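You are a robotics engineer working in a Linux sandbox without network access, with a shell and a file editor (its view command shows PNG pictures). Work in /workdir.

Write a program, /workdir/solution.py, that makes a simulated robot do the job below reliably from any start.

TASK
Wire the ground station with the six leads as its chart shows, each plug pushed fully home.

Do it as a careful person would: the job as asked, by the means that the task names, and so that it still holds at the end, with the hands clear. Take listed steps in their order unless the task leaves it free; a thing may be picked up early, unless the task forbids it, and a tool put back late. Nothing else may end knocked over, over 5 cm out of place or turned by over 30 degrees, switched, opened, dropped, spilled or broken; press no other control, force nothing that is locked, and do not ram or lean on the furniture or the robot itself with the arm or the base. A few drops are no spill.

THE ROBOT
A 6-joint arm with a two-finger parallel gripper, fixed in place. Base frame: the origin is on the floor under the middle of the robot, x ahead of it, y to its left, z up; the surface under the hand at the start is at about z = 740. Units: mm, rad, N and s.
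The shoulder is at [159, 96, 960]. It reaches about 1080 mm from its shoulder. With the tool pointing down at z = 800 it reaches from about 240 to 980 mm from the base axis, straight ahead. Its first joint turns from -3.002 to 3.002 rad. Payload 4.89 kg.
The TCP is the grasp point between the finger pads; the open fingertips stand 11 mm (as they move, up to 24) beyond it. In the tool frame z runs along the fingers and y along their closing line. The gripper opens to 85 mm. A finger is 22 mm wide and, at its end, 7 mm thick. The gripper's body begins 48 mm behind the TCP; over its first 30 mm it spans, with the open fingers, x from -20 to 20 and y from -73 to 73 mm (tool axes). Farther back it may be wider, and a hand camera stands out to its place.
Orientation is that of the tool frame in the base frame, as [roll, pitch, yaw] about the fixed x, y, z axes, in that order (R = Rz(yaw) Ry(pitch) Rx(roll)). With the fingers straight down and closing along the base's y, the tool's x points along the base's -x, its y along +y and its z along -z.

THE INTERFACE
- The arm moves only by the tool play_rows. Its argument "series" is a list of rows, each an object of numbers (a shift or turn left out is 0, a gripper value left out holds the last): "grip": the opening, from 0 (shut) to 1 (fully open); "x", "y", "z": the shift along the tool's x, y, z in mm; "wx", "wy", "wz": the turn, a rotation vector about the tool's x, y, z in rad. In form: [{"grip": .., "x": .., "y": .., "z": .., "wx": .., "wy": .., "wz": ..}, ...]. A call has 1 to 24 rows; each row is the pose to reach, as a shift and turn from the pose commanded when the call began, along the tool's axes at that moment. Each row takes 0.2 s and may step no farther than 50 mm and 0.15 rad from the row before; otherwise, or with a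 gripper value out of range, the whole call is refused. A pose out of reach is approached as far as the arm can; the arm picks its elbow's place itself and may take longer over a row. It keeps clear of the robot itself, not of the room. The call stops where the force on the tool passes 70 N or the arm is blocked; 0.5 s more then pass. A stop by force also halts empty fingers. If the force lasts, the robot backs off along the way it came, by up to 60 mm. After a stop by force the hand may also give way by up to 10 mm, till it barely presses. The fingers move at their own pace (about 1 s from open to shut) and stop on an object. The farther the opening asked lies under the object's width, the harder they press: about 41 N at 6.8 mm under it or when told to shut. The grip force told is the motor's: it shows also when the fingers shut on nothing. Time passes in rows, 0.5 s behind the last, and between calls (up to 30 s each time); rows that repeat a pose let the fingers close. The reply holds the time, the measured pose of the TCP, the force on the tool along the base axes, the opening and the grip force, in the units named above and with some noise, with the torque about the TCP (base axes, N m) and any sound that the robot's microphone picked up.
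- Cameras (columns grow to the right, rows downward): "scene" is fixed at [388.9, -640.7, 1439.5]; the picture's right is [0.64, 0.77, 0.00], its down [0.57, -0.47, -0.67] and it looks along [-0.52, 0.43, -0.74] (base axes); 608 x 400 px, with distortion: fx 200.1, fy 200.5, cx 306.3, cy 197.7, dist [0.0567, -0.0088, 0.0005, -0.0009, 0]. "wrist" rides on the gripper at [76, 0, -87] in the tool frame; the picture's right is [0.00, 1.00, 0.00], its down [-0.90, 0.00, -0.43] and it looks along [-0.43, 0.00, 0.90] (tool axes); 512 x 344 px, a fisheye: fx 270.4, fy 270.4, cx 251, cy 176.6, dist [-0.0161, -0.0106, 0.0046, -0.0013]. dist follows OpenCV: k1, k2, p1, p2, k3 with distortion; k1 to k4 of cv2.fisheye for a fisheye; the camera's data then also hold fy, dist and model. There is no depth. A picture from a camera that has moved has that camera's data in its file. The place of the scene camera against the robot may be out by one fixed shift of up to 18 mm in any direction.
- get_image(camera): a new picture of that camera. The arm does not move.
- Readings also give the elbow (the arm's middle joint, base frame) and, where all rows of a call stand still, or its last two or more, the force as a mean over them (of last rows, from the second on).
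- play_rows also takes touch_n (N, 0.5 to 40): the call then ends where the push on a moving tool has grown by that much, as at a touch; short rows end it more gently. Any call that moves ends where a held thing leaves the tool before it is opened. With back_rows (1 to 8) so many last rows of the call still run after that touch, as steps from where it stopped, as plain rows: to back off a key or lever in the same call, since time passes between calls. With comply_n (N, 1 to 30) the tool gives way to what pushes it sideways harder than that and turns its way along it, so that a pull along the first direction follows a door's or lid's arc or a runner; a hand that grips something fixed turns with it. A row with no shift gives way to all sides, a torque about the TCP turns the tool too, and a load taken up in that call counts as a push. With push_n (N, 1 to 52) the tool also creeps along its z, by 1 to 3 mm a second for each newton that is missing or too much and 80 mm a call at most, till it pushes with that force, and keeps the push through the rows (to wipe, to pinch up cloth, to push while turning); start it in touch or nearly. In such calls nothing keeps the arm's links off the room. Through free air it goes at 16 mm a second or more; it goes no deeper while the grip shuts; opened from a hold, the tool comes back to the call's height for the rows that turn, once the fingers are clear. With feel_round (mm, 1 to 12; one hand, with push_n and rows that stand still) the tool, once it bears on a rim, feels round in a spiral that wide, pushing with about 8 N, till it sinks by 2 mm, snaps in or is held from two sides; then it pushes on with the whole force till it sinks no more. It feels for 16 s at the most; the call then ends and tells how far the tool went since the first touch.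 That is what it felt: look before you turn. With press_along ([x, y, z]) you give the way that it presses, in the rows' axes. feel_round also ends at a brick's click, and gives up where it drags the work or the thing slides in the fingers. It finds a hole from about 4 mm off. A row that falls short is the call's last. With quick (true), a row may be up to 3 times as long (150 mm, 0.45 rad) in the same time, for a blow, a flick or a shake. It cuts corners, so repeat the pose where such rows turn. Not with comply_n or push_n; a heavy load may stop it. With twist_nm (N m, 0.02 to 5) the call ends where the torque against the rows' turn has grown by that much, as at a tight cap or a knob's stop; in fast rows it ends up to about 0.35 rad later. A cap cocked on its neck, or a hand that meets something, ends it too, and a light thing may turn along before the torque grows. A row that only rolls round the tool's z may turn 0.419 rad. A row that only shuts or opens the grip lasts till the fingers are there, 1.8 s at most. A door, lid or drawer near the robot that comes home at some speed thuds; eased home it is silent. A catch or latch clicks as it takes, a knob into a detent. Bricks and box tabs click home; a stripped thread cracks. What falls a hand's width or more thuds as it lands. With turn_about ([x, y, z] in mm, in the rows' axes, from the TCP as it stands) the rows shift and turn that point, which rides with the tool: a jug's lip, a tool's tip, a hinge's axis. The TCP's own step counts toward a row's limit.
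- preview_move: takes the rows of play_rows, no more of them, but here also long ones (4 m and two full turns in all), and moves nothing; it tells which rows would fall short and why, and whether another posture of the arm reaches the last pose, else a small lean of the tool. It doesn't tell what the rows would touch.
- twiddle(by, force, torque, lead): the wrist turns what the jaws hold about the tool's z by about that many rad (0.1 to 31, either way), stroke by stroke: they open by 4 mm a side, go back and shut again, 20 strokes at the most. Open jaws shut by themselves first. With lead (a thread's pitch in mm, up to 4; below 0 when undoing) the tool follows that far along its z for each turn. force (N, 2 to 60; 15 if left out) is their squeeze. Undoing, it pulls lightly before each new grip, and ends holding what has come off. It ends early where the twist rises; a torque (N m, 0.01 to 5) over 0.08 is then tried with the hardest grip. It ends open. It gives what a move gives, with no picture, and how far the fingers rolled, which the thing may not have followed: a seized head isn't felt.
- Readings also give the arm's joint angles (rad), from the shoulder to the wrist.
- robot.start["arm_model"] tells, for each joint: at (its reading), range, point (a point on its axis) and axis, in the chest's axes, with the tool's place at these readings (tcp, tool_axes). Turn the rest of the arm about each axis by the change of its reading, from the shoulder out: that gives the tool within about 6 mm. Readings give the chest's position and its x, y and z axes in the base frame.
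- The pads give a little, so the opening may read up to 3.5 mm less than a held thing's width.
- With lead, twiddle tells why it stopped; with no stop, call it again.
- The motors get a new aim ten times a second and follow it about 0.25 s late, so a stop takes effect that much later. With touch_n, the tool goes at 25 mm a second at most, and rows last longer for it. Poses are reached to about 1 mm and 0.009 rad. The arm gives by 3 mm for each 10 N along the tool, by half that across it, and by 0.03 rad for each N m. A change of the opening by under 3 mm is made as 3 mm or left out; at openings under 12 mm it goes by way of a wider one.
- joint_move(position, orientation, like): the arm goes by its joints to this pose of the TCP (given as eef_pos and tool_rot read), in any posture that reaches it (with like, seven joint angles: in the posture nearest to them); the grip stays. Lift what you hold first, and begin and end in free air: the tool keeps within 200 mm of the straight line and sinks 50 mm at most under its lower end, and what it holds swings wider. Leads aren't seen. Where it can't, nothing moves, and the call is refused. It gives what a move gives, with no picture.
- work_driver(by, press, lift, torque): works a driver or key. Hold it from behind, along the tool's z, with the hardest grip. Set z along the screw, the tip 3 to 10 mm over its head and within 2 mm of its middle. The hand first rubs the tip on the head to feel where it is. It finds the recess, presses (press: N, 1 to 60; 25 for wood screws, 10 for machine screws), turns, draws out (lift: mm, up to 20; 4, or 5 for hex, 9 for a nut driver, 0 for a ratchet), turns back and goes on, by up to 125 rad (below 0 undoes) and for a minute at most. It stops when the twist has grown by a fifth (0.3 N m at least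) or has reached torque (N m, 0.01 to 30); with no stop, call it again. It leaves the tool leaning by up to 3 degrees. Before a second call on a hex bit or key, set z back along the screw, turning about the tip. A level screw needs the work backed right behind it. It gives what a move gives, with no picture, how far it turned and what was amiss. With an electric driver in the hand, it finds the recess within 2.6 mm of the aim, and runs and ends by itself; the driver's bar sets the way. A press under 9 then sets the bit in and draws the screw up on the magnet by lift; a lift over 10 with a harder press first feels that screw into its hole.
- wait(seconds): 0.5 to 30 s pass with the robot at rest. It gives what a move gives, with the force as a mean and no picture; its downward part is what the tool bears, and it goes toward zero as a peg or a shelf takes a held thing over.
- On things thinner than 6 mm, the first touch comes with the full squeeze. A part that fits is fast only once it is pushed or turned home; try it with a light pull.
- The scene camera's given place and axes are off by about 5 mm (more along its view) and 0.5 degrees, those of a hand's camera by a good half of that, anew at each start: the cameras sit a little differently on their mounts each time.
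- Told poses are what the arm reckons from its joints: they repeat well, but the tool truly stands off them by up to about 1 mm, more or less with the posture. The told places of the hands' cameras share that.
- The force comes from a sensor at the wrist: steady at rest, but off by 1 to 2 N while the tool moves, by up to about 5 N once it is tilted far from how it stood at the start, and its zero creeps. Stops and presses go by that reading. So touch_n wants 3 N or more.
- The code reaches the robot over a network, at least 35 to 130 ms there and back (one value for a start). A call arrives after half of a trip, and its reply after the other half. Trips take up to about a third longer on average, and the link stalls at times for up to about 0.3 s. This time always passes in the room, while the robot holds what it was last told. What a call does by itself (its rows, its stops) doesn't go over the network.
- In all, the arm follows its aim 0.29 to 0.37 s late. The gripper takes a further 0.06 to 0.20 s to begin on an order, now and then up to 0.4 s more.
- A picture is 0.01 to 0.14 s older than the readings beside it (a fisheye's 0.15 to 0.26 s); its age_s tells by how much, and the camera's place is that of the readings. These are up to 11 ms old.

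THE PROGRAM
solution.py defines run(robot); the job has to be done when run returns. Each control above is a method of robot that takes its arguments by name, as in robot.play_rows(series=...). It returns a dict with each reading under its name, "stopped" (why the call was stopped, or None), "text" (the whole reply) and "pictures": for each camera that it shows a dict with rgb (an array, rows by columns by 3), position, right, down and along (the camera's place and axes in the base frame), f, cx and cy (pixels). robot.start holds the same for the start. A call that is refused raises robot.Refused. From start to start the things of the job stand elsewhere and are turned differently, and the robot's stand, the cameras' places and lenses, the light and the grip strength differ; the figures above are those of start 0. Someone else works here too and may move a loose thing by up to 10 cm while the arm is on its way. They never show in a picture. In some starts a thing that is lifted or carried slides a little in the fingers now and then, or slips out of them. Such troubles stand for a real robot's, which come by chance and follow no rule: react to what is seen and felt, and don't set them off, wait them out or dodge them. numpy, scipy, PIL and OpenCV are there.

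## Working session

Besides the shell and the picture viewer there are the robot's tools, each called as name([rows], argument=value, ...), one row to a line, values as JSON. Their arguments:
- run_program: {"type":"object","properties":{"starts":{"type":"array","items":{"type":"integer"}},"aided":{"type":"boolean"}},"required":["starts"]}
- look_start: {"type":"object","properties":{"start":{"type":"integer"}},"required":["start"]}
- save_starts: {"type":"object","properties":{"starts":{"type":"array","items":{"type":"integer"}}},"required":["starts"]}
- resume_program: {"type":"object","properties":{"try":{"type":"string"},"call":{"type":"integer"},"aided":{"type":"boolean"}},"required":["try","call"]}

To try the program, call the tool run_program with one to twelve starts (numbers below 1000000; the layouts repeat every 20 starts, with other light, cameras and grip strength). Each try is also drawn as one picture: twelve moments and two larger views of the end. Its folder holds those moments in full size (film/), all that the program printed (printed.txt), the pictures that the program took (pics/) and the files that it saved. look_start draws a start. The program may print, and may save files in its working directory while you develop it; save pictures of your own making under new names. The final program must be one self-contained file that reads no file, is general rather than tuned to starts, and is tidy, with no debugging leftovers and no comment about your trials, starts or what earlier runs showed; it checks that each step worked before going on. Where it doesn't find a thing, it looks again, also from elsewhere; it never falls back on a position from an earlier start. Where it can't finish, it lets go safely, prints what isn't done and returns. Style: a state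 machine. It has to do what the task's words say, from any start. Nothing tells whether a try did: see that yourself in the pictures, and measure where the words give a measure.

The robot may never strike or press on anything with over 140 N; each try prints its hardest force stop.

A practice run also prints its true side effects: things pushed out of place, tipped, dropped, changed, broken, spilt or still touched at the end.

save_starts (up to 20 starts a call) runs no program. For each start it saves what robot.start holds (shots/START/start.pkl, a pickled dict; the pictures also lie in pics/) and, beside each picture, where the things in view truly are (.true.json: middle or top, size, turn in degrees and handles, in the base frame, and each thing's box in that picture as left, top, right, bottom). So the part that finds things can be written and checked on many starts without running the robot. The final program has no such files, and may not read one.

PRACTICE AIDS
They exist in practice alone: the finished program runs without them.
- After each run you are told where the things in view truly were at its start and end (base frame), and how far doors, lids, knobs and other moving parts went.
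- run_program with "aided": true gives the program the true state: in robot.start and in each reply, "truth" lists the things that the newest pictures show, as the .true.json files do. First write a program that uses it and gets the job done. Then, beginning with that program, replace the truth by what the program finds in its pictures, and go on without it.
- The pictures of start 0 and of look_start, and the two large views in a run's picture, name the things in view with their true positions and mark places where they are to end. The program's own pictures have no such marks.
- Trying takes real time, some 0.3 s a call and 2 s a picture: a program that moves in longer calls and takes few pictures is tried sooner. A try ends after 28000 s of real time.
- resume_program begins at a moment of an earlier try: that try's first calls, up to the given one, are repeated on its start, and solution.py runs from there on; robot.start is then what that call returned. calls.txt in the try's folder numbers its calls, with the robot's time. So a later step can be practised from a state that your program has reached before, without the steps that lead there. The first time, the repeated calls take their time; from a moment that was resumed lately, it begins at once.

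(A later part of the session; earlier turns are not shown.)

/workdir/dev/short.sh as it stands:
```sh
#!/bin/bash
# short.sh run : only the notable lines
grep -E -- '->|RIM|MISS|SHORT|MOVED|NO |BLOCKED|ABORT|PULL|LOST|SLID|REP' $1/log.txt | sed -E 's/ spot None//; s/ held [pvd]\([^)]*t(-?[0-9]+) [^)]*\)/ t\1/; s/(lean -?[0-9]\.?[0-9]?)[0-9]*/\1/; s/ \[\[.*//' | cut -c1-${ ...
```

run_program(starts=[40,41,42,43,44,45,46,47,48,49,50,51])

```text
start 40: the program ran to its end; ended at 1032 s after 777 calls; force stops 0; side effects: none; picture: runs/025_start40/film.png
truly, at the start (base frame, mm): power lead middle [472.0, -187.0, 743.0]; power plug middle [583.0, -222.0, 746.0], turned 62.0 degrees; power plug middle [562.0, -261.0, 746.0], turned 62.0 degrees; power lead middle [273.0, -443.0, 743.0]; power plug middle [382.0, -473.0, 746.0], turned 70.0 degrees; power plug middle [367.0, -515.0, 746.0], turned 70.0 degrees; power lead middle [175.0, -444.0, 743.0]; power plug middle [284.0, -483.0, 746.0], turned 59.0 degrees; power plug middle [262.0, -521.0, 746.0], turned 59.0 degrees; video lead middle [349.0, -299.0, 743.0]; video plug middle [433.0, -381.0, 746.0], turned 35.0 degrees; video plug middle [397.0, -407.0, 746.0], turned 35.0 degrees; video lead middle [102.0, -528.0, 743.0]; video plug middle [207.0, -581.0, 746.0], turned 53.0 degrees; video plug middle [181.0, -616.0, 746.0], turned 53.0 degrees; data lead middle [425.0, -258.0, 742.0]
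truly, at the end (base frame, mm): power lead middle [523.0, -463.0, 868.0]; power plug middle [606.0, -359.0, 797.0], turned 45.0 degrees; power plug middle [420.0, -546.0, 797.0], turned -135.0 degrees; power lead middle [474.0, -583.0, 809.0]; power plug middle [462.0, -503.0, 797.0], turned 45.0 degrees; power plug middle [396.0, -570.0, 797.0], turned -135.0 degrees; power lead middle [379.0, -655.0, 817.0]; power plug middle [372.0, -594.0, 797.0], turned -45.0 degrees; power plug middle [291.0, -674.0, 797.0], turned -135.0 degrees; video lead middle [593.0, -419.0, 822.0]; video plug middle [511.0, -455.0, 795.0], turned -135.0 degrees; video plug middle [581.0, -384.0, 795.0], turned -135.0 degrees; video lead middle [409.0, -584.0, 829.0]; video plug middle [486.0, -479.0, 795.0], turned -134.0 degrees; data lead middle [611.0, -415.0, 819.0]; data plug middle [658.0, -308.0, 797.0], turned -135.0 degrees
All six leads are plugged in.

start 41: the program ran to its end; ended at 1429 s after 1109 calls; force stops 0; side effects: none; picture: runs/025_start41/film.png
truly, at the start (base frame, mm): power lead middle [559.0, -223.0, 743.0]; power plug middle [662.0, -277.0, 746.0], turned 51.0 degrees; power plug middle [634.0, -311.0, 746.0], turned 51.0 degrees; power lead middle [354.0, -399.0, 744.0]; power plug middle [421.0, -496.0, 746.0], turned 24.0 degrees; power plug middle [379.0, -510.0, 746.0], turned 26.0 degrees; power lead middle [226.0, -451.0, 743.0]; power plug middle [319.0, -520.0, 746.0], turned 42.0 degrees; power plug middle [287.0, -550.0, 746.0], turned 42.0 degrees; video lead middle [369.0, -353.0, 743.0]; video plug middle [485.0, -379.0, 746.0], turned 67.0 degrees; video plug middle [467.0, -419.0, 746.0], turned 67.0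 degrees; video lead middle [208.0, -522.0, 743.0]; video plug middle [287.0, -610.0, 746.0], turned 31.0 degrees; video plug middle [249.0, -633.0, 746.0], turned 31.0 degrees; data lead middle [458.0, -250.0, 742.0]
truly, at the end (base frame, mm): power lead middle [556.0, -495.0, 876.0]; power plug middle [642.0, -395.0, 797.0], turned 45.0 degrees; power plug middle [455.0, -581.0, 797.0], turned -135.0 degrees; power lead middle [508.0, -614.0, 803.0]; power plug middle [497.0, -539.0, 797.0], turned 45.0 degrees; power plug middle [432.0, -605.0, 797.0], turned -135.0 degrees; power lead middle [421.0, -683.0, 818.0]; power plug middle [407.0, -630.0, 797.0], turned 47.0 degrees; power plug middle [326.0, -710.0, 797.0], turned -135.0 degrees; video lead middle [635.0, -442.0, 820.0]; video plug middle [617.0, -420.0, 795.0], turned 135.0 degrees; video plug middle [546.0, -491.0, 795.0], turned -135.0 degrees; video lead middle [445.0, -622.0, 826.0]; video plug middle [356.0, -680.0, 795.0], turned -134.0 degrees; video plug middle [522.0, -515.0, 795.0], turned -135.0 degrees; data lead middle [664.0, -432.0, 829.0]
All six leads are plugged in.

start 42: the program ran to its end; ended at 1372 s after 998 calls; force stops 0; side effects: none; picture: runs/025_start42/film.png
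truly, at the start (base frame, mm): power lead middle [718.0, -121.0, 743.0]; power plug middle [801.0, -202.0, 746.0], turned 35.0 degrees; power plug middle [765.0, -227.0, 746.0], turned 35.0 degrees; power lead middle [493.0, -434.0, 743.0]; power plug middle [601.0, -477.0, 746.0], turned 58.0 degrees; power plug middle [577.0, -514.0, 746.0], turned 58.0 degrees; power lead middle [350.0, -452.0, 744.0]; power plug middle [465.0, -459.0, 746.0], turned 75.0 degrees; power plug middle [456.0, -494.0, 746.0], turned 79.0 degrees; video lead middle [527.0, -372.0, 743.0]; video plug middle [642.0, -398.0, 746.0], turned 67.0 degrees; video plug middle [625.0, -438.0, 746.0], turned 67.0 degrees; video lead middle [350.0, -502.0, 744.0]; video plug middle [414.0, -599.0, 746.0], turned 23.0 degrees; video plug middle [375.0, -619.0, 746.0], turned 23.0 degrees; data lead middle [632.0, -281.0, 742.0]
truly, at the end (base frame, mm): power lead middle [709.0, -448.0, 818.0]; power plug middle [818.0, -360.0, 797.0], turned -46.0 degrees; power plug middle [633.0, -545.0, 797.0], turned -134.0 degrees; power lead middle [588.0, -655.0, 812.0]; power plug middle [584.0, -594.0, 797.0], turned -45.0 degrees; power plug middle [503.0, -675.0, 797.0], turned -135.0 degrees; power lead middle [650.0, -547.0, 808.0]; power plug middle [608.0, -570.0, 797.0], turned -136.0 degrees; power plug middle [674.0, -503.0, 797.0], turned 134.0 degrees; video lead middle [791.0, -480.0, 823.0]; video plug middle [723.0, -456.0, 795.0], turned 136.0 degrees; video plug middle [793.0, -385.0, 795.0], turned 135.0 degrees; video lead middle [621.0, -548.0, 827.0]; video plug middle [698.0, -480.0, 795.0], turned -45.0 degrees; video plug middle [533.0, -645.0, 795.0], turned -45.0 degrees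; data lead middle [829.0, -401.0, 818.0]
All six leads are plugged in.

start 43: the program ran to its end; ended at 1192 s after 881 calls; force stops 0; side effects: none; picture: runs/025_start43/film.png
truly, at the start (base frame, mm): power lead middle [542.0, -127.0, 743.0]; power plug middle [636.0, -195.0, 746.0], turned 43.0 degrees; power plug middle [604.0, -225.0, 746.0], turned 43.0 degrees; power lead middle [388.0, -398.0, 743.0]; power plug middle [467.0, -483.0, 746.0], turned 32.0 degrees; power plug middle [430.0, -506.0, 746.0], turned 32.0 degrees; power lead middle [248.0, -406.0, 742.0]; power plug middle [347.0, -467.0, 746.0], turned 47.0 degrees; power plug middle [317.0, -499.0, 746.0], turned 47.0 degrees; video lead middle [458.0, -321.0, 743.0]; video plug middle [549.0, -402.0, 746.0], turned 26.0 degrees; video plug middle [509.0, -421.0, 746.0], turned 26.0 degrees; video lead middle [229.0, -552.0, 743.0]; video plug middle [306.0, -641.0, 746.0], turned 30.0 degrees; video plug middle [268.0, -663.0, 746.0], turned 30.0 degrees; data lead middle [442.0, -238.0, 742.0]
truly, at the end (base frame, mm): power lead middle [586.0, -454.0, 874.0]; power plug middle [677.0, -359.0, 797.0], turned 45.0 degrees; power plug middle [491.0, -546.0, 797.0], turned -135.0 degrees; power lead middle [544.0, -581.0, 807.0]; power plug middle [533.0, -503.0, 797.0], turned 45.0 degrees; power plug middle [467.0, -570.0, 797.0], turned -136.0 degrees; power lead middle [449.0, -655.0, 815.0]; power plug middle [443.0, -594.0, 797.0], turned -45.0 degrees; power plug middle [362.0, -675.0, 797.0], turned -135.0 degrees; video lead middle [669.0, -395.0, 844.0]; video plug middle [581.0, -455.0, 794.0], turned -135.0 degrees; video plug middle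 [652.0, -385.0, 795.0], turned -136.0 degrees; video lead middle [476.0, -583.0, 823.0]; video plug middle [392.0, -645.0, 795.0], turned -135.0 degrees; video plug middle [557.0, -479.0, 795.0], turned -135.0 degrees; data lead middle [676.0, -408.0, 807.0]
All six leads are plugged in.

start 44: the program ran to its end; ended at 1110 s after 762 calls; force stops 0; side effects: none; picture: runs/025_start44/film.png
truly, at the start (base frame, mm): power lead middle [477.0, -188.0, 743.0]; power plug middle [582.0, -237.0, 746.0], turned 54.0 degrees; power plug middle [556.0, -273.0, 746.0], turned 54.0 degrees; power lead middle [265.0, -341.0, 743.0]; power plug middle [360.0, -407.0, 746.0], turned 45.0 degrees; power plug middle [329.0, -438.0, 746.0], turned 45.0 degrees; power lead middle [257.0, -412.0, 743.0]; power plug middle [332.0, -504.0, 746.0], turned 14.0 degrees; power plug middle [289.0, -515.0, 746.0], turned 14.0 degrees; video lead middle [315.0, -394.0, 744.0]; video plug middle [415.0, -455.0, 746.0], turned 46.0 degrees; video plug middle [384.0, -486.0, 746.0], turned 46.0 degrees; video lead middle [131.0, -464.0, 743.0]; video plug middle [190.0, -567.0, 746.0], turned 19.0 degrees; video plug middle [148.0, -581.0, 746.0], turned 19.0 degrees; data lead middle [377.0, -327.0, 742.0]
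truly, at the end (base frame, mm): power lead middle [524.0, -465.0, 867.0]; power plug middle [606.0, -359.0, 797.0], turned 44.0 degrees; power plug middle [420.0, -546.0, 797.0], turned -135.0 degrees; power lead middle [476.0, -584.0, 814.0]; power plug middle [463.0, -504.0, 797.0], turned 45.0 degrees; power plug middle [396.0, -570.0, 797.0], turned -136.0 degrees; power lead middle [375.0, -681.0, 850.0]; power plug middle [372.0, -594.0, 797.0], turned -45.0 degrees; power plug middle [292.0, -675.0, 797.0], turned -135.0 degrees; video lead middle [586.0, -439.0, 835.0]; video plug middle [511.0, -456.0, 795.0], turned -135.0 degrees; video plug middle [581.0, -385.0, 795.0], turned -134.0 degrees; video lead middle [437.0, -604.0, 838.0]; video plug middle [321.0, -645.0, 795.0], turned -135.0 degrees; video plug middle [486.0, -479.0, 795.0], turned 135.0 degrees; data lead middle [612.0, -417.0, 829.0]
All six leads are plugged in.

start 45: the program ran to its end; ended at 443 s after 298 calls; force stops 0; side effects: none; picture: runs/025_start45/film.png
truly, at the start (base frame, mm): power lead middle [692.0, -103.0, 738.0]; power plug middle [733.0, -211.0, 746.0], turned 10.0 degrees; power plug middle [689.0, -219.0, 746.0], turned 10.0 degrees; power lead middle [461.0, -381.0, 743.0]; power plug middle [554.0, -451.0, 746.0], turned 42.0 degrees; power plug middle [521.0, -480.0, 746.0], turned 42.0 degrees; power lead middle [383.0, -395.0, 743.0]; power plug middle [459.0, -483.0, 746.0], turned 30.0 degrees; power plug middle [420.0, -504.0, 746.0], turned 30.0 degrees; video lead middle [517.0, -260.0, 744.0]; video plug middle [598.0, -350.0, 746.0], turned 33.0 degrees; video plug middle [557.0, -369.0, 746.0], turned 31.0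 degrees; video lead middle [227.0, -514.0, 743.0]; video plug middle [329.0, -574.0, 746.0], turned 49.0 degrees; video plug middle [300.0, -607.0, 746.0], turned 49.0 degrees; data lead middle [558.0, -265.0, 744.0]
truly, at the end (base frame, mm): power lead middle [692.0, -103.0, 738.0]; power plug middle [733.0, -211.0, 746.0], turned 9.0 degrees; power plug middle [690.0, -219.0, 746.0], turned 10.0 degrees; power lead middle [461.0, -381.0, 743.0]; power plug middle [554.0, -451.0, 746.0], turned 42.0 degrees; power plug middle [521.0, -480.0, 746.0], turned 42.0 degrees; power lead middle [383.0, -395.0, 743.0]; power plug middle [459.0, -483.0, 746.0], turned 30.0 degrees; power plug middle [420.0, -504.0, 746.0], turned 30.0 degrees; video lead middle [661.0, -256.0, 745.0]; video plug middle [613.0, -369.0, 746.0], turned -34.0 degrees; video plug middle [598.0, -345.0, 746.0], turned -16.0 degrees; video lead middle [227.0, -514.0, 743.0]; video plug middle [329.0, -574.0, 746.0], turned 49.0 degrees; video plug middle [300.0, -607.0, 746.0], turned 49.0 degrees; data lead middle [713.0, -263.0, 780.0]
Not plugged in: RECEIVER 9V, RECEIVER OUT, RECORDER USB, RECORDER IN, RECORDER OUT, RECORDER 5V, POWER 9V, POWER 5V, POWER 12V, MONITOR IN, MONITOR 12V

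start 46: the program ran to its end; ended at 592 s after 422 calls; force stops 0; side effects: none; picture: runs/025_start46/film.png
truly, at the start (base frame, mm): power lead middle [630.0, -160.0, 743.0]; power plug middle [730.0, -218.0, 746.0], turned 49.0 degrees; power plug middle [702.0, -251.0, 746.0], turned 49.0 degrees; power lead middle [412.0, -429.0, 743.0]; power plug middle [527.0, -446.0, 746.0], turned 71.0 degrees; power plug middle [513.0, -488.0, 746.0], turned 70.0 degrees; power lead middle [388.0, -448.0, 745.0]; power plug middle [474.0, -525.0, 746.0], turned 40.0 degrees; power plug middle [439.0, -552.0, 746.0], turned 38.0 degrees; video lead middle [505.0, -278.0, 744.0]; video plug middle [597.0, -353.0, 746.0], turned 41.0 degrees; video plug middle [562.0, -380.0, 746.0], turned 39.0 degrees; video lead middle [274.0, -476.0, 743.0]; video plug middle [364.0, -553.0, 746.0], turned 39.0 degrees; video plug middle [330.0, -580.0, 746.0], turned 39.0 degrees; data lead middle [519.0, -216.0, 743.0]
truly, at the end (base frame, mm): power lead middle [630.0, -160.0, 743.0]; power plug middle [730.0, -218.0, 746.0], turned 49.0 degrees; power plug middle [702.0, -251.0, 746.0], turned 49.0 degrees; power lead middle [358.0, -512.0, 746.0]; power plug middle [467.0, -501.0, 747.0], turned -76.0 degrees; power plug middle [469.0, -522.0, 746.0], turned -107.0 degrees; power lead middle [376.0, -598.0, 779.0]; power plug middle [429.0, -552.0, 747.0], turned 154.0 degrees; power plug middle [433.0, -675.0, 797.0], turned -135.0 degrees; video lead middle [541.0, -260.0, 743.0]; video plug middle [608.0, -353.0, 746.0], turned 16.0 degrees; video plug middle [564.0, -380.0, 746.0], turned 27.0 degrees; video lead middle [303.0, -481.0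, 743.0]; video plug middle [407.0, -559.0, 747.0], turned 41.0 degrees; video plug middle [336.0, -587.0, 746.0], turned 42.0 degrees; data lead middle [750.0, -413.0, 817.0]
Not plugged in: RECEIVER 9V, RECEIVER OUT, RECORDER IN, RECORDER OUT, RECORDER 5V, POWER 9V, POWER 5V, POWER 12V, MONITOR IN

start 47: the program ran to its end; ended at 1153 s after 877 calls; force stops 0; side effects: none; picture: runs/025_start47/film.png
truly, at the start (base frame, mm): power lead middle [546.0, -300.0, 743.0]; power plug middle [656.0, -339.0, 746.0], turned 59.0 degrees; power plug middle [633.0, -377.0, 746.0], turned 59.0 degrees; power lead middle [389.0, -468.0, 743.0]; power plug middle [451.0, -566.0, 746.0], turned 21.0 degrees; power plug middle [410.0, -581.0, 746.0], turned 22.0 degrees; power lead middle [242.0, -518.0, 743.0]; power plug middle [329.0, -594.0, 746.0], turned 38.0 degrees; power plug middle [295.0, -621.0, 746.0], turned 38.0 degrees; video lead middle [386.0, -398.0, 744.0]; video plug middle [481.0, -454.0, 746.0], turned 39.0 degrees; video plug middle [458.0, -502.0, 746.0], turned 45.0 degrees; video lead middle [119.0, -586.0, 742.0]; video plug middle [215.0, -654.0, 746.0], turned 44.0 degrees; video plug middle [183.0, -685.0, 746.0], turned 44.0 degrees; data lead middle [461.0, -370.0, 742.0]
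truly, at the end (base frame, mm): power lead middle [554.0, -565.0, 869.0]; power plug middle [642.0, -465.0, 797.0], turned 45.0 degrees; power plug middle [455.0, -652.0, 797.0], turned -135.0 degrees; power lead middle [510.0, -689.0, 810.0]; power plug middle [498.0, -609.0, 797.0], turned 45.0 degrees; power plug middle [431.0, -676.0, 797.0], turned -135.0 degrees; power lead middle [413.0, -762.0, 817.0]; power plug middle [407.0, -700.0, 797.0], turned -45.0 degrees; power plug middle [326.0, -780.0, 797.0], turned -135.0 degrees; video lead middle [628.0, -520.0, 819.0]; video plug middle [616.0, -491.0, 795.0], turned 44.0 degrees; video plug middle [546.0, -561.0, 795.0], turned -135.0 degrees; video lead middle [440.0, -689.0, 824.0]; video plug middle [356.0, -751.0, 795.0], turned -134.0 degrees; video plug middle [522.0, -585.0, 795.0], turned -136.0 degrees; data lead middle [649.0, -500.0, 826.0]
All six leads are plugged in.

start 48: the program ran to its end; ended at 1176 s after 854 calls; force stops 0; side effects: none; picture: runs/025_start48/film.png
truly, at the start (base frame, mm): power lead middle [513.0, -232.0, 743.0]; power plug middle [601.0, -307.0, 746.0], turned 39.0 degrees; power plug middle [567.0, -334.0, 746.0], turned 39.0 degrees; power lead middle [275.0, -435.0, 743.0]; power plug middle [366.0, -507.0, 746.0], turned 41.0 degrees; power plug middle [333.0, -535.0, 746.0], turned 41.0 degrees; power lead middle [197.0, -533.0, 743.0]; power plug middle [305.0, -576.0, 746.0], turned 57.0 degrees; power plug middle [281.0, -613.0, 746.0], turned 57.0 degrees; video lead middle [379.0, -399.0, 743.0]; video plug middle [481.0, -459.0, 746.0], turned 49.0 degrees; video plug middle [452.0, -492.0, 746.0], turned 49.0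 degrees; video lead middle [140.0, -566.0, 744.0]; video plug middle [204.0, -665.0, 746.0], turned 21.0 degrees; video plug middle [163.0, -681.0, 746.0], turned 21.0 degrees; data lead middle [370.0, -319.0, 742.0]
truly, at the end (base frame, mm): power lead middle [535.0, -542.0, 871.0]; power plug middle [607.0, -430.0, 797.0], turned 45.0 degrees; power plug middle [420.0, -617.0, 797.0], turned -135.0 degrees; power lead middle [475.0, -654.0, 810.0]; power plug middle [462.0, -574.0, 797.0], turned 45.0 degrees; power plug middle [396.0, -641.0, 797.0], turned -135.0 degrees; power lead middle [384.0, -729.0, 837.0]; power plug middle [372.0, -665.0, 797.0], turned -45.0 degrees; power plug middle [291.0, -745.0, 797.0], turned -135.0 degrees; video lead middle [596.0, -488.0, 822.0]; video plug middle [581.0, -455.0, 795.0], turned 45.0 degrees; video plug middle [510.0, -526.0, 795.0], turned -135.0 degrees; video lead middle [409.0, -656.0, 831.0]; video plug middle [487.0, -551.0, 795.0], turned -133.0 degrees; data lead middle [606.0, -479.0, 814.0]; data plug middle [658.0, -379.0, 797.0], turned -136.0 degrees
All six leads are plugged in.

start 49: the program ran to its end; ended at 1632 s after 1268 calls; force stops 0; side effects: none; picture: runs/025_start49/film.png
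truly, at the start (base frame, mm): power lead middle [604.0, -92.0, 743.0]; power plug middle [716.0, -122.0, 746.0], turned 64.0 degrees; power plug middle [697.0, -162.0, 746.0], turned 64.0 degrees; power lead middle [379.0, -269.0, 743.0]; power plug middle [485.0, -317.0, 746.0], turned 55.0 degrees; power plug middle [460.0, -352.0, 746.0], turned 55.0 degrees; power lead middle [292.0, -322.0, 743.0]; power plug middle [385.0, -392.0, 746.0], turned 42.0 degrees; power plug middle [353.0, -421.0, 746.0], turned 42.0 degrees; video lead middle [440.0, -195.0, 743.0]; video plug middle [553.0, -231.0, 746.0], turned 62.0 degrees; video plug middle [532.0, -270.0, 746.0], turned 62.0 degrees; video lead middle [302.0, -411.0, 743.0]; video plug middle [384.0, -500.0, 746.0], turned 23.0 degrees; video plug middle [343.0, -516.0, 746.0], turned 23.0 degrees; data lead middle [505.0, -140.0, 742.0]
truly, at the end (base frame, mm): power lead middle [568.0, -232.0, 747.0]; power plug middle [691.0, -197.0, 748.0], turned -48.0 degrees; power plug middle [537.0, -365.0, 750.0], turned -68.0 degrees; power lead middle [578.0, -475.0, 803.0]; power plug middle [568.0, -398.0, 797.0], turned 45.0 degrees; power plug middle [502.0, -464.0, 797.0], turned -135.0 degrees; power lead middle [484.0, -531.0, 805.0]; power plug middle [478.0, -488.0, 797.0], turned 45.0 degrees; power plug middle [397.0, -568.0, 797.0], turned -135.0 degrees; video lead middle [694.0, -302.0, 812.0]; video plug middle [687.0, -279.0, 795.0], turned 134.0 degrees; video plug middle [617.0, -349.0, 795.0], turned -134.0 degrees; video lead middle [494.0, -477.0, 805.0]; video plug middle [427.0, -539.0, 795.0], turned -134.0 degrees; video plug middle [415.0, -350.0, 751.0], turned -145.0 degrees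; data lead middle [700.0, -230.0, 791.0]
Not plugged in: RECEIVER 9V, RECORDER USB, RECORDER OUT, POWER 9V

start 50: the program ran to its end; ended at 1275 s after 969 calls; force stops 0; side effects: none; picture: runs/025_start50/film.png
truly, at the start (base frame, mm): power lead middle [641.0, -134.0, 743.0]; power plug middle [719.0, -220.0, 746.0], turned 31.0 degrees; power plug middle [682.0, -243.0, 746.0], turned 31.0 degrees; power lead middle [350.0, -352.0, 744.0]; power plug middle [457.0, -398.0, 746.0], turned 57.0 degrees; power plug middle [432.0, -434.0, 746.0], turned 53.0 degrees; power lead middle [319.0, -359.0, 743.0]; power plug middle [387.0, -452.0, 746.0], turned 25.0 degrees; power plug middle [346.0, -473.0, 746.0], turned 24.0 degrees; video lead middle [471.0, -267.0, 743.0]; video plug middle [552.0, -353.0, 746.0], turned 32.0 degrees; video plug middle [515.0, -377.0, 746.0], turned 32.0 degrees; video lead middle [239.0, -536.0, 743.0]; video plug middle [330.0, -611.0, 746.0], turned 40.0 degrees; video plug middle [297.0, -639.0, 746.0], turned 40.0 degrees; data lead middle [525.0, -150.0, 742.0]
truly, at the end (base frame, mm): power lead middle [529.0, -486.0, 800.0]; power plug middle [569.0, -468.0, 797.0], turned -45.0 degrees; power plug middle [502.0, -534.0, 797.0], turned -134.0 degrees; power lead middle [454.0, -512.0, 779.0]; power plug middle [414.0, -629.0, 790.0], turned -159.0 degrees; power plug middle [526.0, -510.0, 797.0], turned -135.0 degrees; power lead middle [423.0, -572.0, 800.0]; power plug middle [478.0, -559.0, 797.0], turned -135.0 degrees; power plug middle [397.0, -639.0, 797.0], turned -135.0 degrees; video lead middle [703.0, -368.0, 826.0]; video plug middle [617.0, -420.0, 795.0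], turned -134.0 degrees; video plug middle [687.0, -349.0, 795.0], turned -45.0 degrees; video lead middle [239.0, -536.0, 743.0]; video plug middle [331.0, -611.0, 746.0], turned 39.0 degrees; video plug middle [297.0, -639.0, 746.0], turned 40.0 degrees; data lead middle [716.0, -380.0, 823.0]
Not plugged in: RECEIVER 9V, RECORDER OUT, MONITOR IN

start 51: the program ran to its end; ended at 1669 s after 1248 calls; force stops 0; side effects: none; picture: runs/025_start51/film.png
truly, at the start (base frame, mm): power lead middle [623.0, -151.0, 743.0]; power plug middle [730.0, -197.0, 746.0], turned 59.0 degrees; power plug middle [704.0, -232.0, 746.0], turned 54.0 degrees; power lead middle [362.0, -367.0, 743.0]; power plug middle [471.0, -405.0, 746.0], turned 63.0 degrees; power plug middle [454.0, -434.0, 746.0], turned 62.0 degrees; power lead middle [349.0, -341.0, 745.0]; power plug middle [391.0, -448.0, 746.0], turned 6.0 degrees; power plug middle [349.0, -458.0, 746.0], turned 13.0 degrees; video lead middle [445.0, -336.0, 744.0]; video plug middle [565.0, -348.0, 746.0], turned 76.0 degrees; video plug middle [549.0, -386.0, 746.0], turned 73.0 degrees; video lead middle [184.0, -489.0, 743.0]; video plug middle [301.0, -499.0, 746.0], turned 74.0 degrees; video plug middle [289.0, -542.0, 746.0], turned 74.0 degrees; data lead middle [550.0, -192.0, 742.0]
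truly, at the end (base frame, mm): power lead middle [611.0, -412.0, 819.0]; power plug middle [713.0, -324.0, 797.0], turned -135.0 degrees; power plug middle [526.0, -510.0, 797.0], turned -134.0 degrees; power lead middle [586.0, -548.0, 818.0]; power plug middle [569.0, -468.0, 797.0], turned 45.0 degrees; power plug middle [502.0, -535.0, 797.0], turned -135.0 degrees; power lead middle [461.0, -608.0, 809.0]; power plug middle [478.0, -559.0, 797.0], turned -44.0 degrees; power plug middle [397.0, -639.0, 797.0], turned -135.0 degrees; video lead middle [428.0, -396.0, 744.0]; video plug middle [543.0, -380.0, 746.0], turned -76.0 degrees; video plug middle [539.0, -405.0, 747.0], turned -102.0 degrees; video lead middle [700.0, -382.0, 821.0]; video plug middle [617.0, -420.0, 795.0], turned -134.0 degrees; video plug middle [687.0, -349.0, 795.0], turned -135.0 degrees; data lead middle [712.0, -375.0, 810.0]
Not plugged in: RECORDER OUT, MONITOR IN
```

```bash
cd /workdir; sed -i 's/|REP/|REP|RETAKE|heard pop/' dev/short.sh; for s in 45 46; do echo "== $s"; grep -v -E 'down|open|away|seats|\[call|carried|heard snap' runs/025_start$s/log.txt | sed -E 's/ spot None//; s/ held [pvd]\([^)]*t(-?[0-9]+) [^)]*\)/ t\1/; s/ \[\[.*//' | cut -c1-190; done
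```

```text
== 45
29 calib 6 base [-741. -306.  220.]
54 survey 1 n 7 scene 1
54 -> MODEM USB d(-106.2 -73.1 4.0 h22 t-0 r0 m0.91) t-36 w 16.0 cost 0.7 q6 2.89 lean 0
76   near 2 7 d(-106.3 -72.7 4.0 h22 t-0 r0 m0.93) [-0.1  0.4  0. ]
83   shut 15.9 [ 0.4 -0.1 -0.2] [ 0.4  0.1 -0.3]
85    held 3 15.9 slide 0.75
98    held 4 15.9 slide -1.25
112   push 9.8/-0 8.9/4 8.6/6 6.7/7 5.3/10 4.8/13 0.1/10S -0.0/15 0.1/18 -0.0/22 [-0.8 -1.3] [-0.5  1.6]
114   eased 0.1 [1.9 0.4 0.4]
139 survey 5 n 7 scene 3
139   ends [(d(-130.8 -122.5 7.4 h20 t-51 r90 m0.66), np.float64(3.6))]
139 -> RECORDER USB d(-130.8 -122.5 7.4 h20 t-51 r90 m0.66) spot d(-145.0 -120.0 4.0 h-135 t-0 r0 m0.00) t10 w 8.0 cost 13.4 q6 -0.34 lean None
157 MOVED 6 d(-133.6 -123.3 7.4 h19 t-51 r90 m0.55)
178 survey 7 n 7 scene 4
178   ends [(d(-130.2 -122.3 10.4 h16 t48 r85 m0.71), np.float64(2.1))]
178 -> RECORDER USB d(-130.2 -122.3 10.4 h16 t48 r85 m0.71) t-46 w 8.0 cost 2.0 q6 2.94 lean 1.5707963267948966
199   near 8 7 d(-131.3 -122.3 8.0 h19 t-0 r90 m0.72) [-1.1 -0.1 -2.4]
205 SHORT
234 survey 9 n 7 scene 5
234   ends [(d(-125.1 -137.7 7.2 h-34 t2 r-14 m0.82), np.float64(0.0))]
234 -> RECORDER USB d(-125.1 -137.7 7.2 h-34 t2 r-14 m0.82) t-32 w 16.0 cost 2.5 q6 -2.42 lean 0
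257   near 10 7 d(-125.1 -137.3 7.0 h-33 t3 r-15 m0.84) [ 0.   0.4 -0.3]
265   shut 9.2 [-0.1 -0.2  0.9] [-0.6  0.3  0.5]
269   shut 9.2 [ 0.6 -0.  -0.8] [-0.7  0.5  2.7]
272 MISS 11
300 survey 12 n 7 scene 6
300   ends [(d(-112.3 -143.3 9.5 h-35 t-2 r-6 m0.90), np.float64(0.0))]
300 -> RECORDER USB d(-112.3 -143.3 9.5 h-35 t-2 r-6 m0.90) t-36 w 16.0 cost 15.7 q6 -2.50 lean 0
321   near 13 7 d(-112.8 -142.8 9.5 h-35 t-3 r1 m0.92) [-0.5  0.5  0. ]
326 SHORT
353 survey 14 n 7 scene 7
353   ends [(d(-112.0 -143.2 9.5 h-35 t-6 r37 m0.92), np.float64(0.0))]
353 -> RECORDER USB d(-112.0 -143.2 9.5 h-35 t-6 r37 m0.92) t-41 w 8.0 cost 16.8 q6 -2.53 lean 1.5707963267948966
376   near 15 7 d(-112.0 -142.8 9.1 h-35 t-7 r35 m0.94) [ 0.1  0.4 -0.4]
381 SHORT
409 survey 16 n 7 scene 8
409   ends [(d(-111.9 -143.2 9.8 h-35 t-7 r39 m0.91), np.float64(0.0))]
409 -> RECORDER USB d(-111.9 -143.2 9.8 h-35 t-7 r39 m0.91) t-46 w 8.0 cost 17.2 q6 -2.56 lean 1.5707963267948966
430   near 17 7 d(-111.8 -142.8 9.5 h-35 t-8 r36 m0.94) [ 0.1  0.5 -0.2]
435 SHORT
438 ABORT
== 46
26 calib 6 base [-741. -305.  221.]
48 survey 1 n 7 scene 1
48 -> MODEM USB d(-154.0 -88.2 4.0 h12 t-0 r0 m0.89) t-36 w 16.0 cost 1.0 q6 2.99 lean 0
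72   near 2 7 d(-153.7 -87.9 4.0 h12 t-0 r0 m0.92) [0.2 0.3 0. ]
79   shut 16.0 [-1.7  0.1  1.3] [ 0.1 -0.3  0.5]
81    held 3 16.0 slide 1.0
94    held 4 16.0 slide -2.0
107   push 9.7/1 9.5/5 9.2/8 7.0/9 5.6/10 4.8/14 0.4/11S 0.4/15 0.3/20 0.3/24 [-0.5 -1.3] [-0.2  0.6]
108   eased 0.3 [ 2.6 -0.6  2.6]
131 survey 5 n 7 scene 3
131   ends [(d(-200.4 -126.3 7.0 h-173 t1 r23 m0.90), np.float64(0.6))]
131 -> RECORDER USB d(-200.4 -126.3 7.0 h-173 t1 r23 m0.90) t-36 w 16.0 cost 0.0 q6 -0.03 lean 0
149   near 6 7 d(-200.6 -126.2 7.0 h-172 t1 r22 m0.92) [-0.2  0.   0.1]
155   shut 17.2 [-0.2  0.3 -0.4] [ 0.3  0.5 -0.1]
157    held 7 17.2 slide 1.0
164    held 8 16.0 slide 1.25
168   push 9.3/1 9.3/5 9.3/11 [-0.2  0.3] [-1.1  0.9]
170   eased 9.3 [-0.8 -0.3  2.2]
170 RIM 9.3
182   push 9.0/0 8.6/4 8.3/8 5.9/7 4.8/11 4.5/13 0.3/10S 0.3/15 0.3/20 [-2.  -1.1] [-0.9  0.6]
184   eased 0.2 [ 0.1 -0.9  2.7]
208 survey 9 n 7 scene 5
208 -> MONITOR 12V p(-82.9 -427.2 6.0 h-8 t-0 r0 m0.85) t-36 w 12.0 cost 0.0 q6 2.87 lean 0
233   near 10 7 p(-82.6 -426.8 6.0 h-7 t-0 r0 m0.86) [0.3 0.3 0. ]
240   shut 12.0 [-0.5 -1.   1.8] [ 0.1 -0.   0.4]
241    held 11 12.0 slide 1.25
260    held 12 12.0 slide -1.0
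272   push 9.9/0 8.5/2 7.4/5 6.1/7 5.5/10 4.8/14 0.1/12S 0.1/17 0.1/20 [-1.  -0.5] [-1.1  1. ]
273   eased 0.1 [ 0.1 -1.3  2.1]
297 survey 13 n 7 scene 7
297   ends [(p(-117.8 -367.0 8.2 h77 t0 r-3 m0.78), np.float64(1.6)), (p(-91.6 -374.2 7.7 h40 t-9 r-5 m0.76), np.float64(2.0)), (p(-119.7 -418.8 8.1 h49 t3 r-1 m0.71), np.float64(2.3))]
297 -> POWER 12V p(-117.8 -367.0 8.2 h77 t0 r-3 m0.78) t-36 w 12.0 cost 13.0 q6 1.17 lean 0
318   near 14 8 p(-117.3 -365.8 6.0 h76 t-0 r0 m0.82) [ 0.5  1.2 -2.2]
322 SHORT
346 survey 15 n 7 scene 8
346   ends [(p(-119.6 -418.7 7.9 h50 t4 r21 m0.73), np.float64(1.6)), (p(-117.3 -367.0 8.3 h76 t2 r88 m0.77), np.float64(1.8)), (p(-91.7 -374.4 7.7 h39 t-9 r-5 m0.74), np.float64(2.5))]
346 -> POWER 12V p(-119.6 -418.7 7.9 h50 t4 r21 m0.73) t-32 w 12.0 cost 2.0 q6 1.60 lean 0
368   near 16 7 p(-119.0 -418.0 8.3 h50 t5 r20 m0.76) [0.6 0.7 0.4]
374   shut 2.0 [-1.3 -0.3  2.9] [-0.1 -0.3  0.2]
379   shut 1.6 [-1.   0.1  0.6] [-0.2 -0.3  2.3]
381 MISS 17
406 survey 18 n 7 scene 9
406   ends [(p(-89.8 -436.1 8.0 h19 t-3 r4 m0.80), np.float64(2.2)), (p(-168.8 -487.5 0.8 h-123 t4 r9 m0.62), np.float64(4.5)), (p(-99.3 -374.1 8.8 h62 t-6 r17 m0.61), np.float64(5.4))]
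406 -> POWER 12V p(-89.8 -436.1 8.0 h19 t-3 r4 m0.80) t-36 w 12.0 cost 12.8 q6 2.32 lean 0
430   near 19 8 p(-89.5 -435.4 8.7 h20 t-3 r-1 m0.82) [0.2 0.7 0.6]
435 SHORT
462 survey 20 n 7 scene 10
462   ends [(p(-90.6 -435.9 8.2 h20 t-4 r-1 m0.79), np.float64(2.2)), (p(-101.7 -387.3 6.0 h46 t-0 r0 m0.58), np.float64(7.6)), (p(-40.6 -509.8 45.3 h10 t11 r39 m0.57), np.float64(9.6))]
462 -> POWER 12V p(-90.6 -435.9 8.2 h20 t-4 r-1 m0.79) t-41 w 12.0 cost 13.7 q6 2.32 lean 0
480   near 21 8 p(-90.0 -435.3 8.9 h20 t-5 r-0 m0.81) [0.6 0.6 0.6]
485 SHORT
512 survey 22 n 7 scene 11
512   ends [(p(-90.9 -435.5 8.2 h20 t-5 r2 m0.81), np.float64(2.1)), (p(-99.8 -374.7 9.7 h63 t-9 r10 m0.64), np.float64(4.5)), (p(-85.1 -384.3 6.0 h23 t-0 r0 m0.59), np.float64(7.3))]
512 -> POWER 12V p(-90.9 -435.5 8.2 h20 t-5 r2 m0.81) t-41 w 12.0 cost 13.0 q6 2.31 lean 0
530   near 23 6 p(-89.8 -434.7 8.4 h20 t-5 r3 m0.83) [1.1 0.8 0.2]
534 SHORT
562 survey 24 n 7 scene 12
562   ends [(p(-91.1 -435.1 7.8 h20 t-4 r1 m0.82), np.float64(0.0)), (p(-100.1 -374.4 10.2 h63 t-8 r8 m0.61), np.float64(4.7)), (p(-109.7 -28.8 6.0 h4 t-0 r0 m0.88), np.float64(34.2))]
562 -> POWER 12V p(-91.1 -435.1 7.8 h20 t-4 r1 m0.82) t-36 w 12.0 cost 13.2 q6 2.39 lean 0
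581   near 25 6 p(-89.2 -434.0 6.0 h20 t-0 r0 m0.84) [ 1.9  1.1 -1.8]
585 SHORT
588 ABORT
```

```bash
cd /workdir && S=2.5 W=70 C=4 N=1 python3 dev/hv.py runs/025_start45 6:0 8:0 10:0 13:0 runs/025_start46 10:0 14:0 16:0 19:0; cat dev/sv.py
```

```text
# sv.py run viewindex ids... : montage of survey views (crop), with plugs drawn if D=1
exec(open('/workdir/dev/lib.py').read())
run=sys.argv[1]; ims=[]
for a in sys.argv[2:]:
    n,_,ks=a.partition(':'); f=glob.glob(f'{run}/v{int(n):03d}_*.pkl')[0]; V,pl,more=loadv(f)
    for k in (ks or '0'):
        if len(V)>1: V.sort(key=lambda v:-v.pos[1])
        v=V[int(k)]; P=[p for kk in PAINT for p in find_plugs(V,kk)] if os.environ.get('D') and len(V)>1 else []
        im=draw(v,P)[:,32:480].copy(); cv2.putText(im,f'{n}:{k} {f.split("_")[-1][:-4]}',(3,16),0,0.5,(0,255,255),1); ims.append(im)
c=int(os.environ.get('C',4))
while len(ims)%c: ims.append(ims[0]*0)
s=float(os.environ.get('S',0.9))
cv2.imwrite('view/a.png',cv2.resize(np.vstack([np.hstack(ims[i:i+c]) for i in range(0,len(ims),c)]),None,fx=s,fy=s,interpolation=cv2.INTER_AREA if s<1 else cv2.INTER_CUBIC))
```

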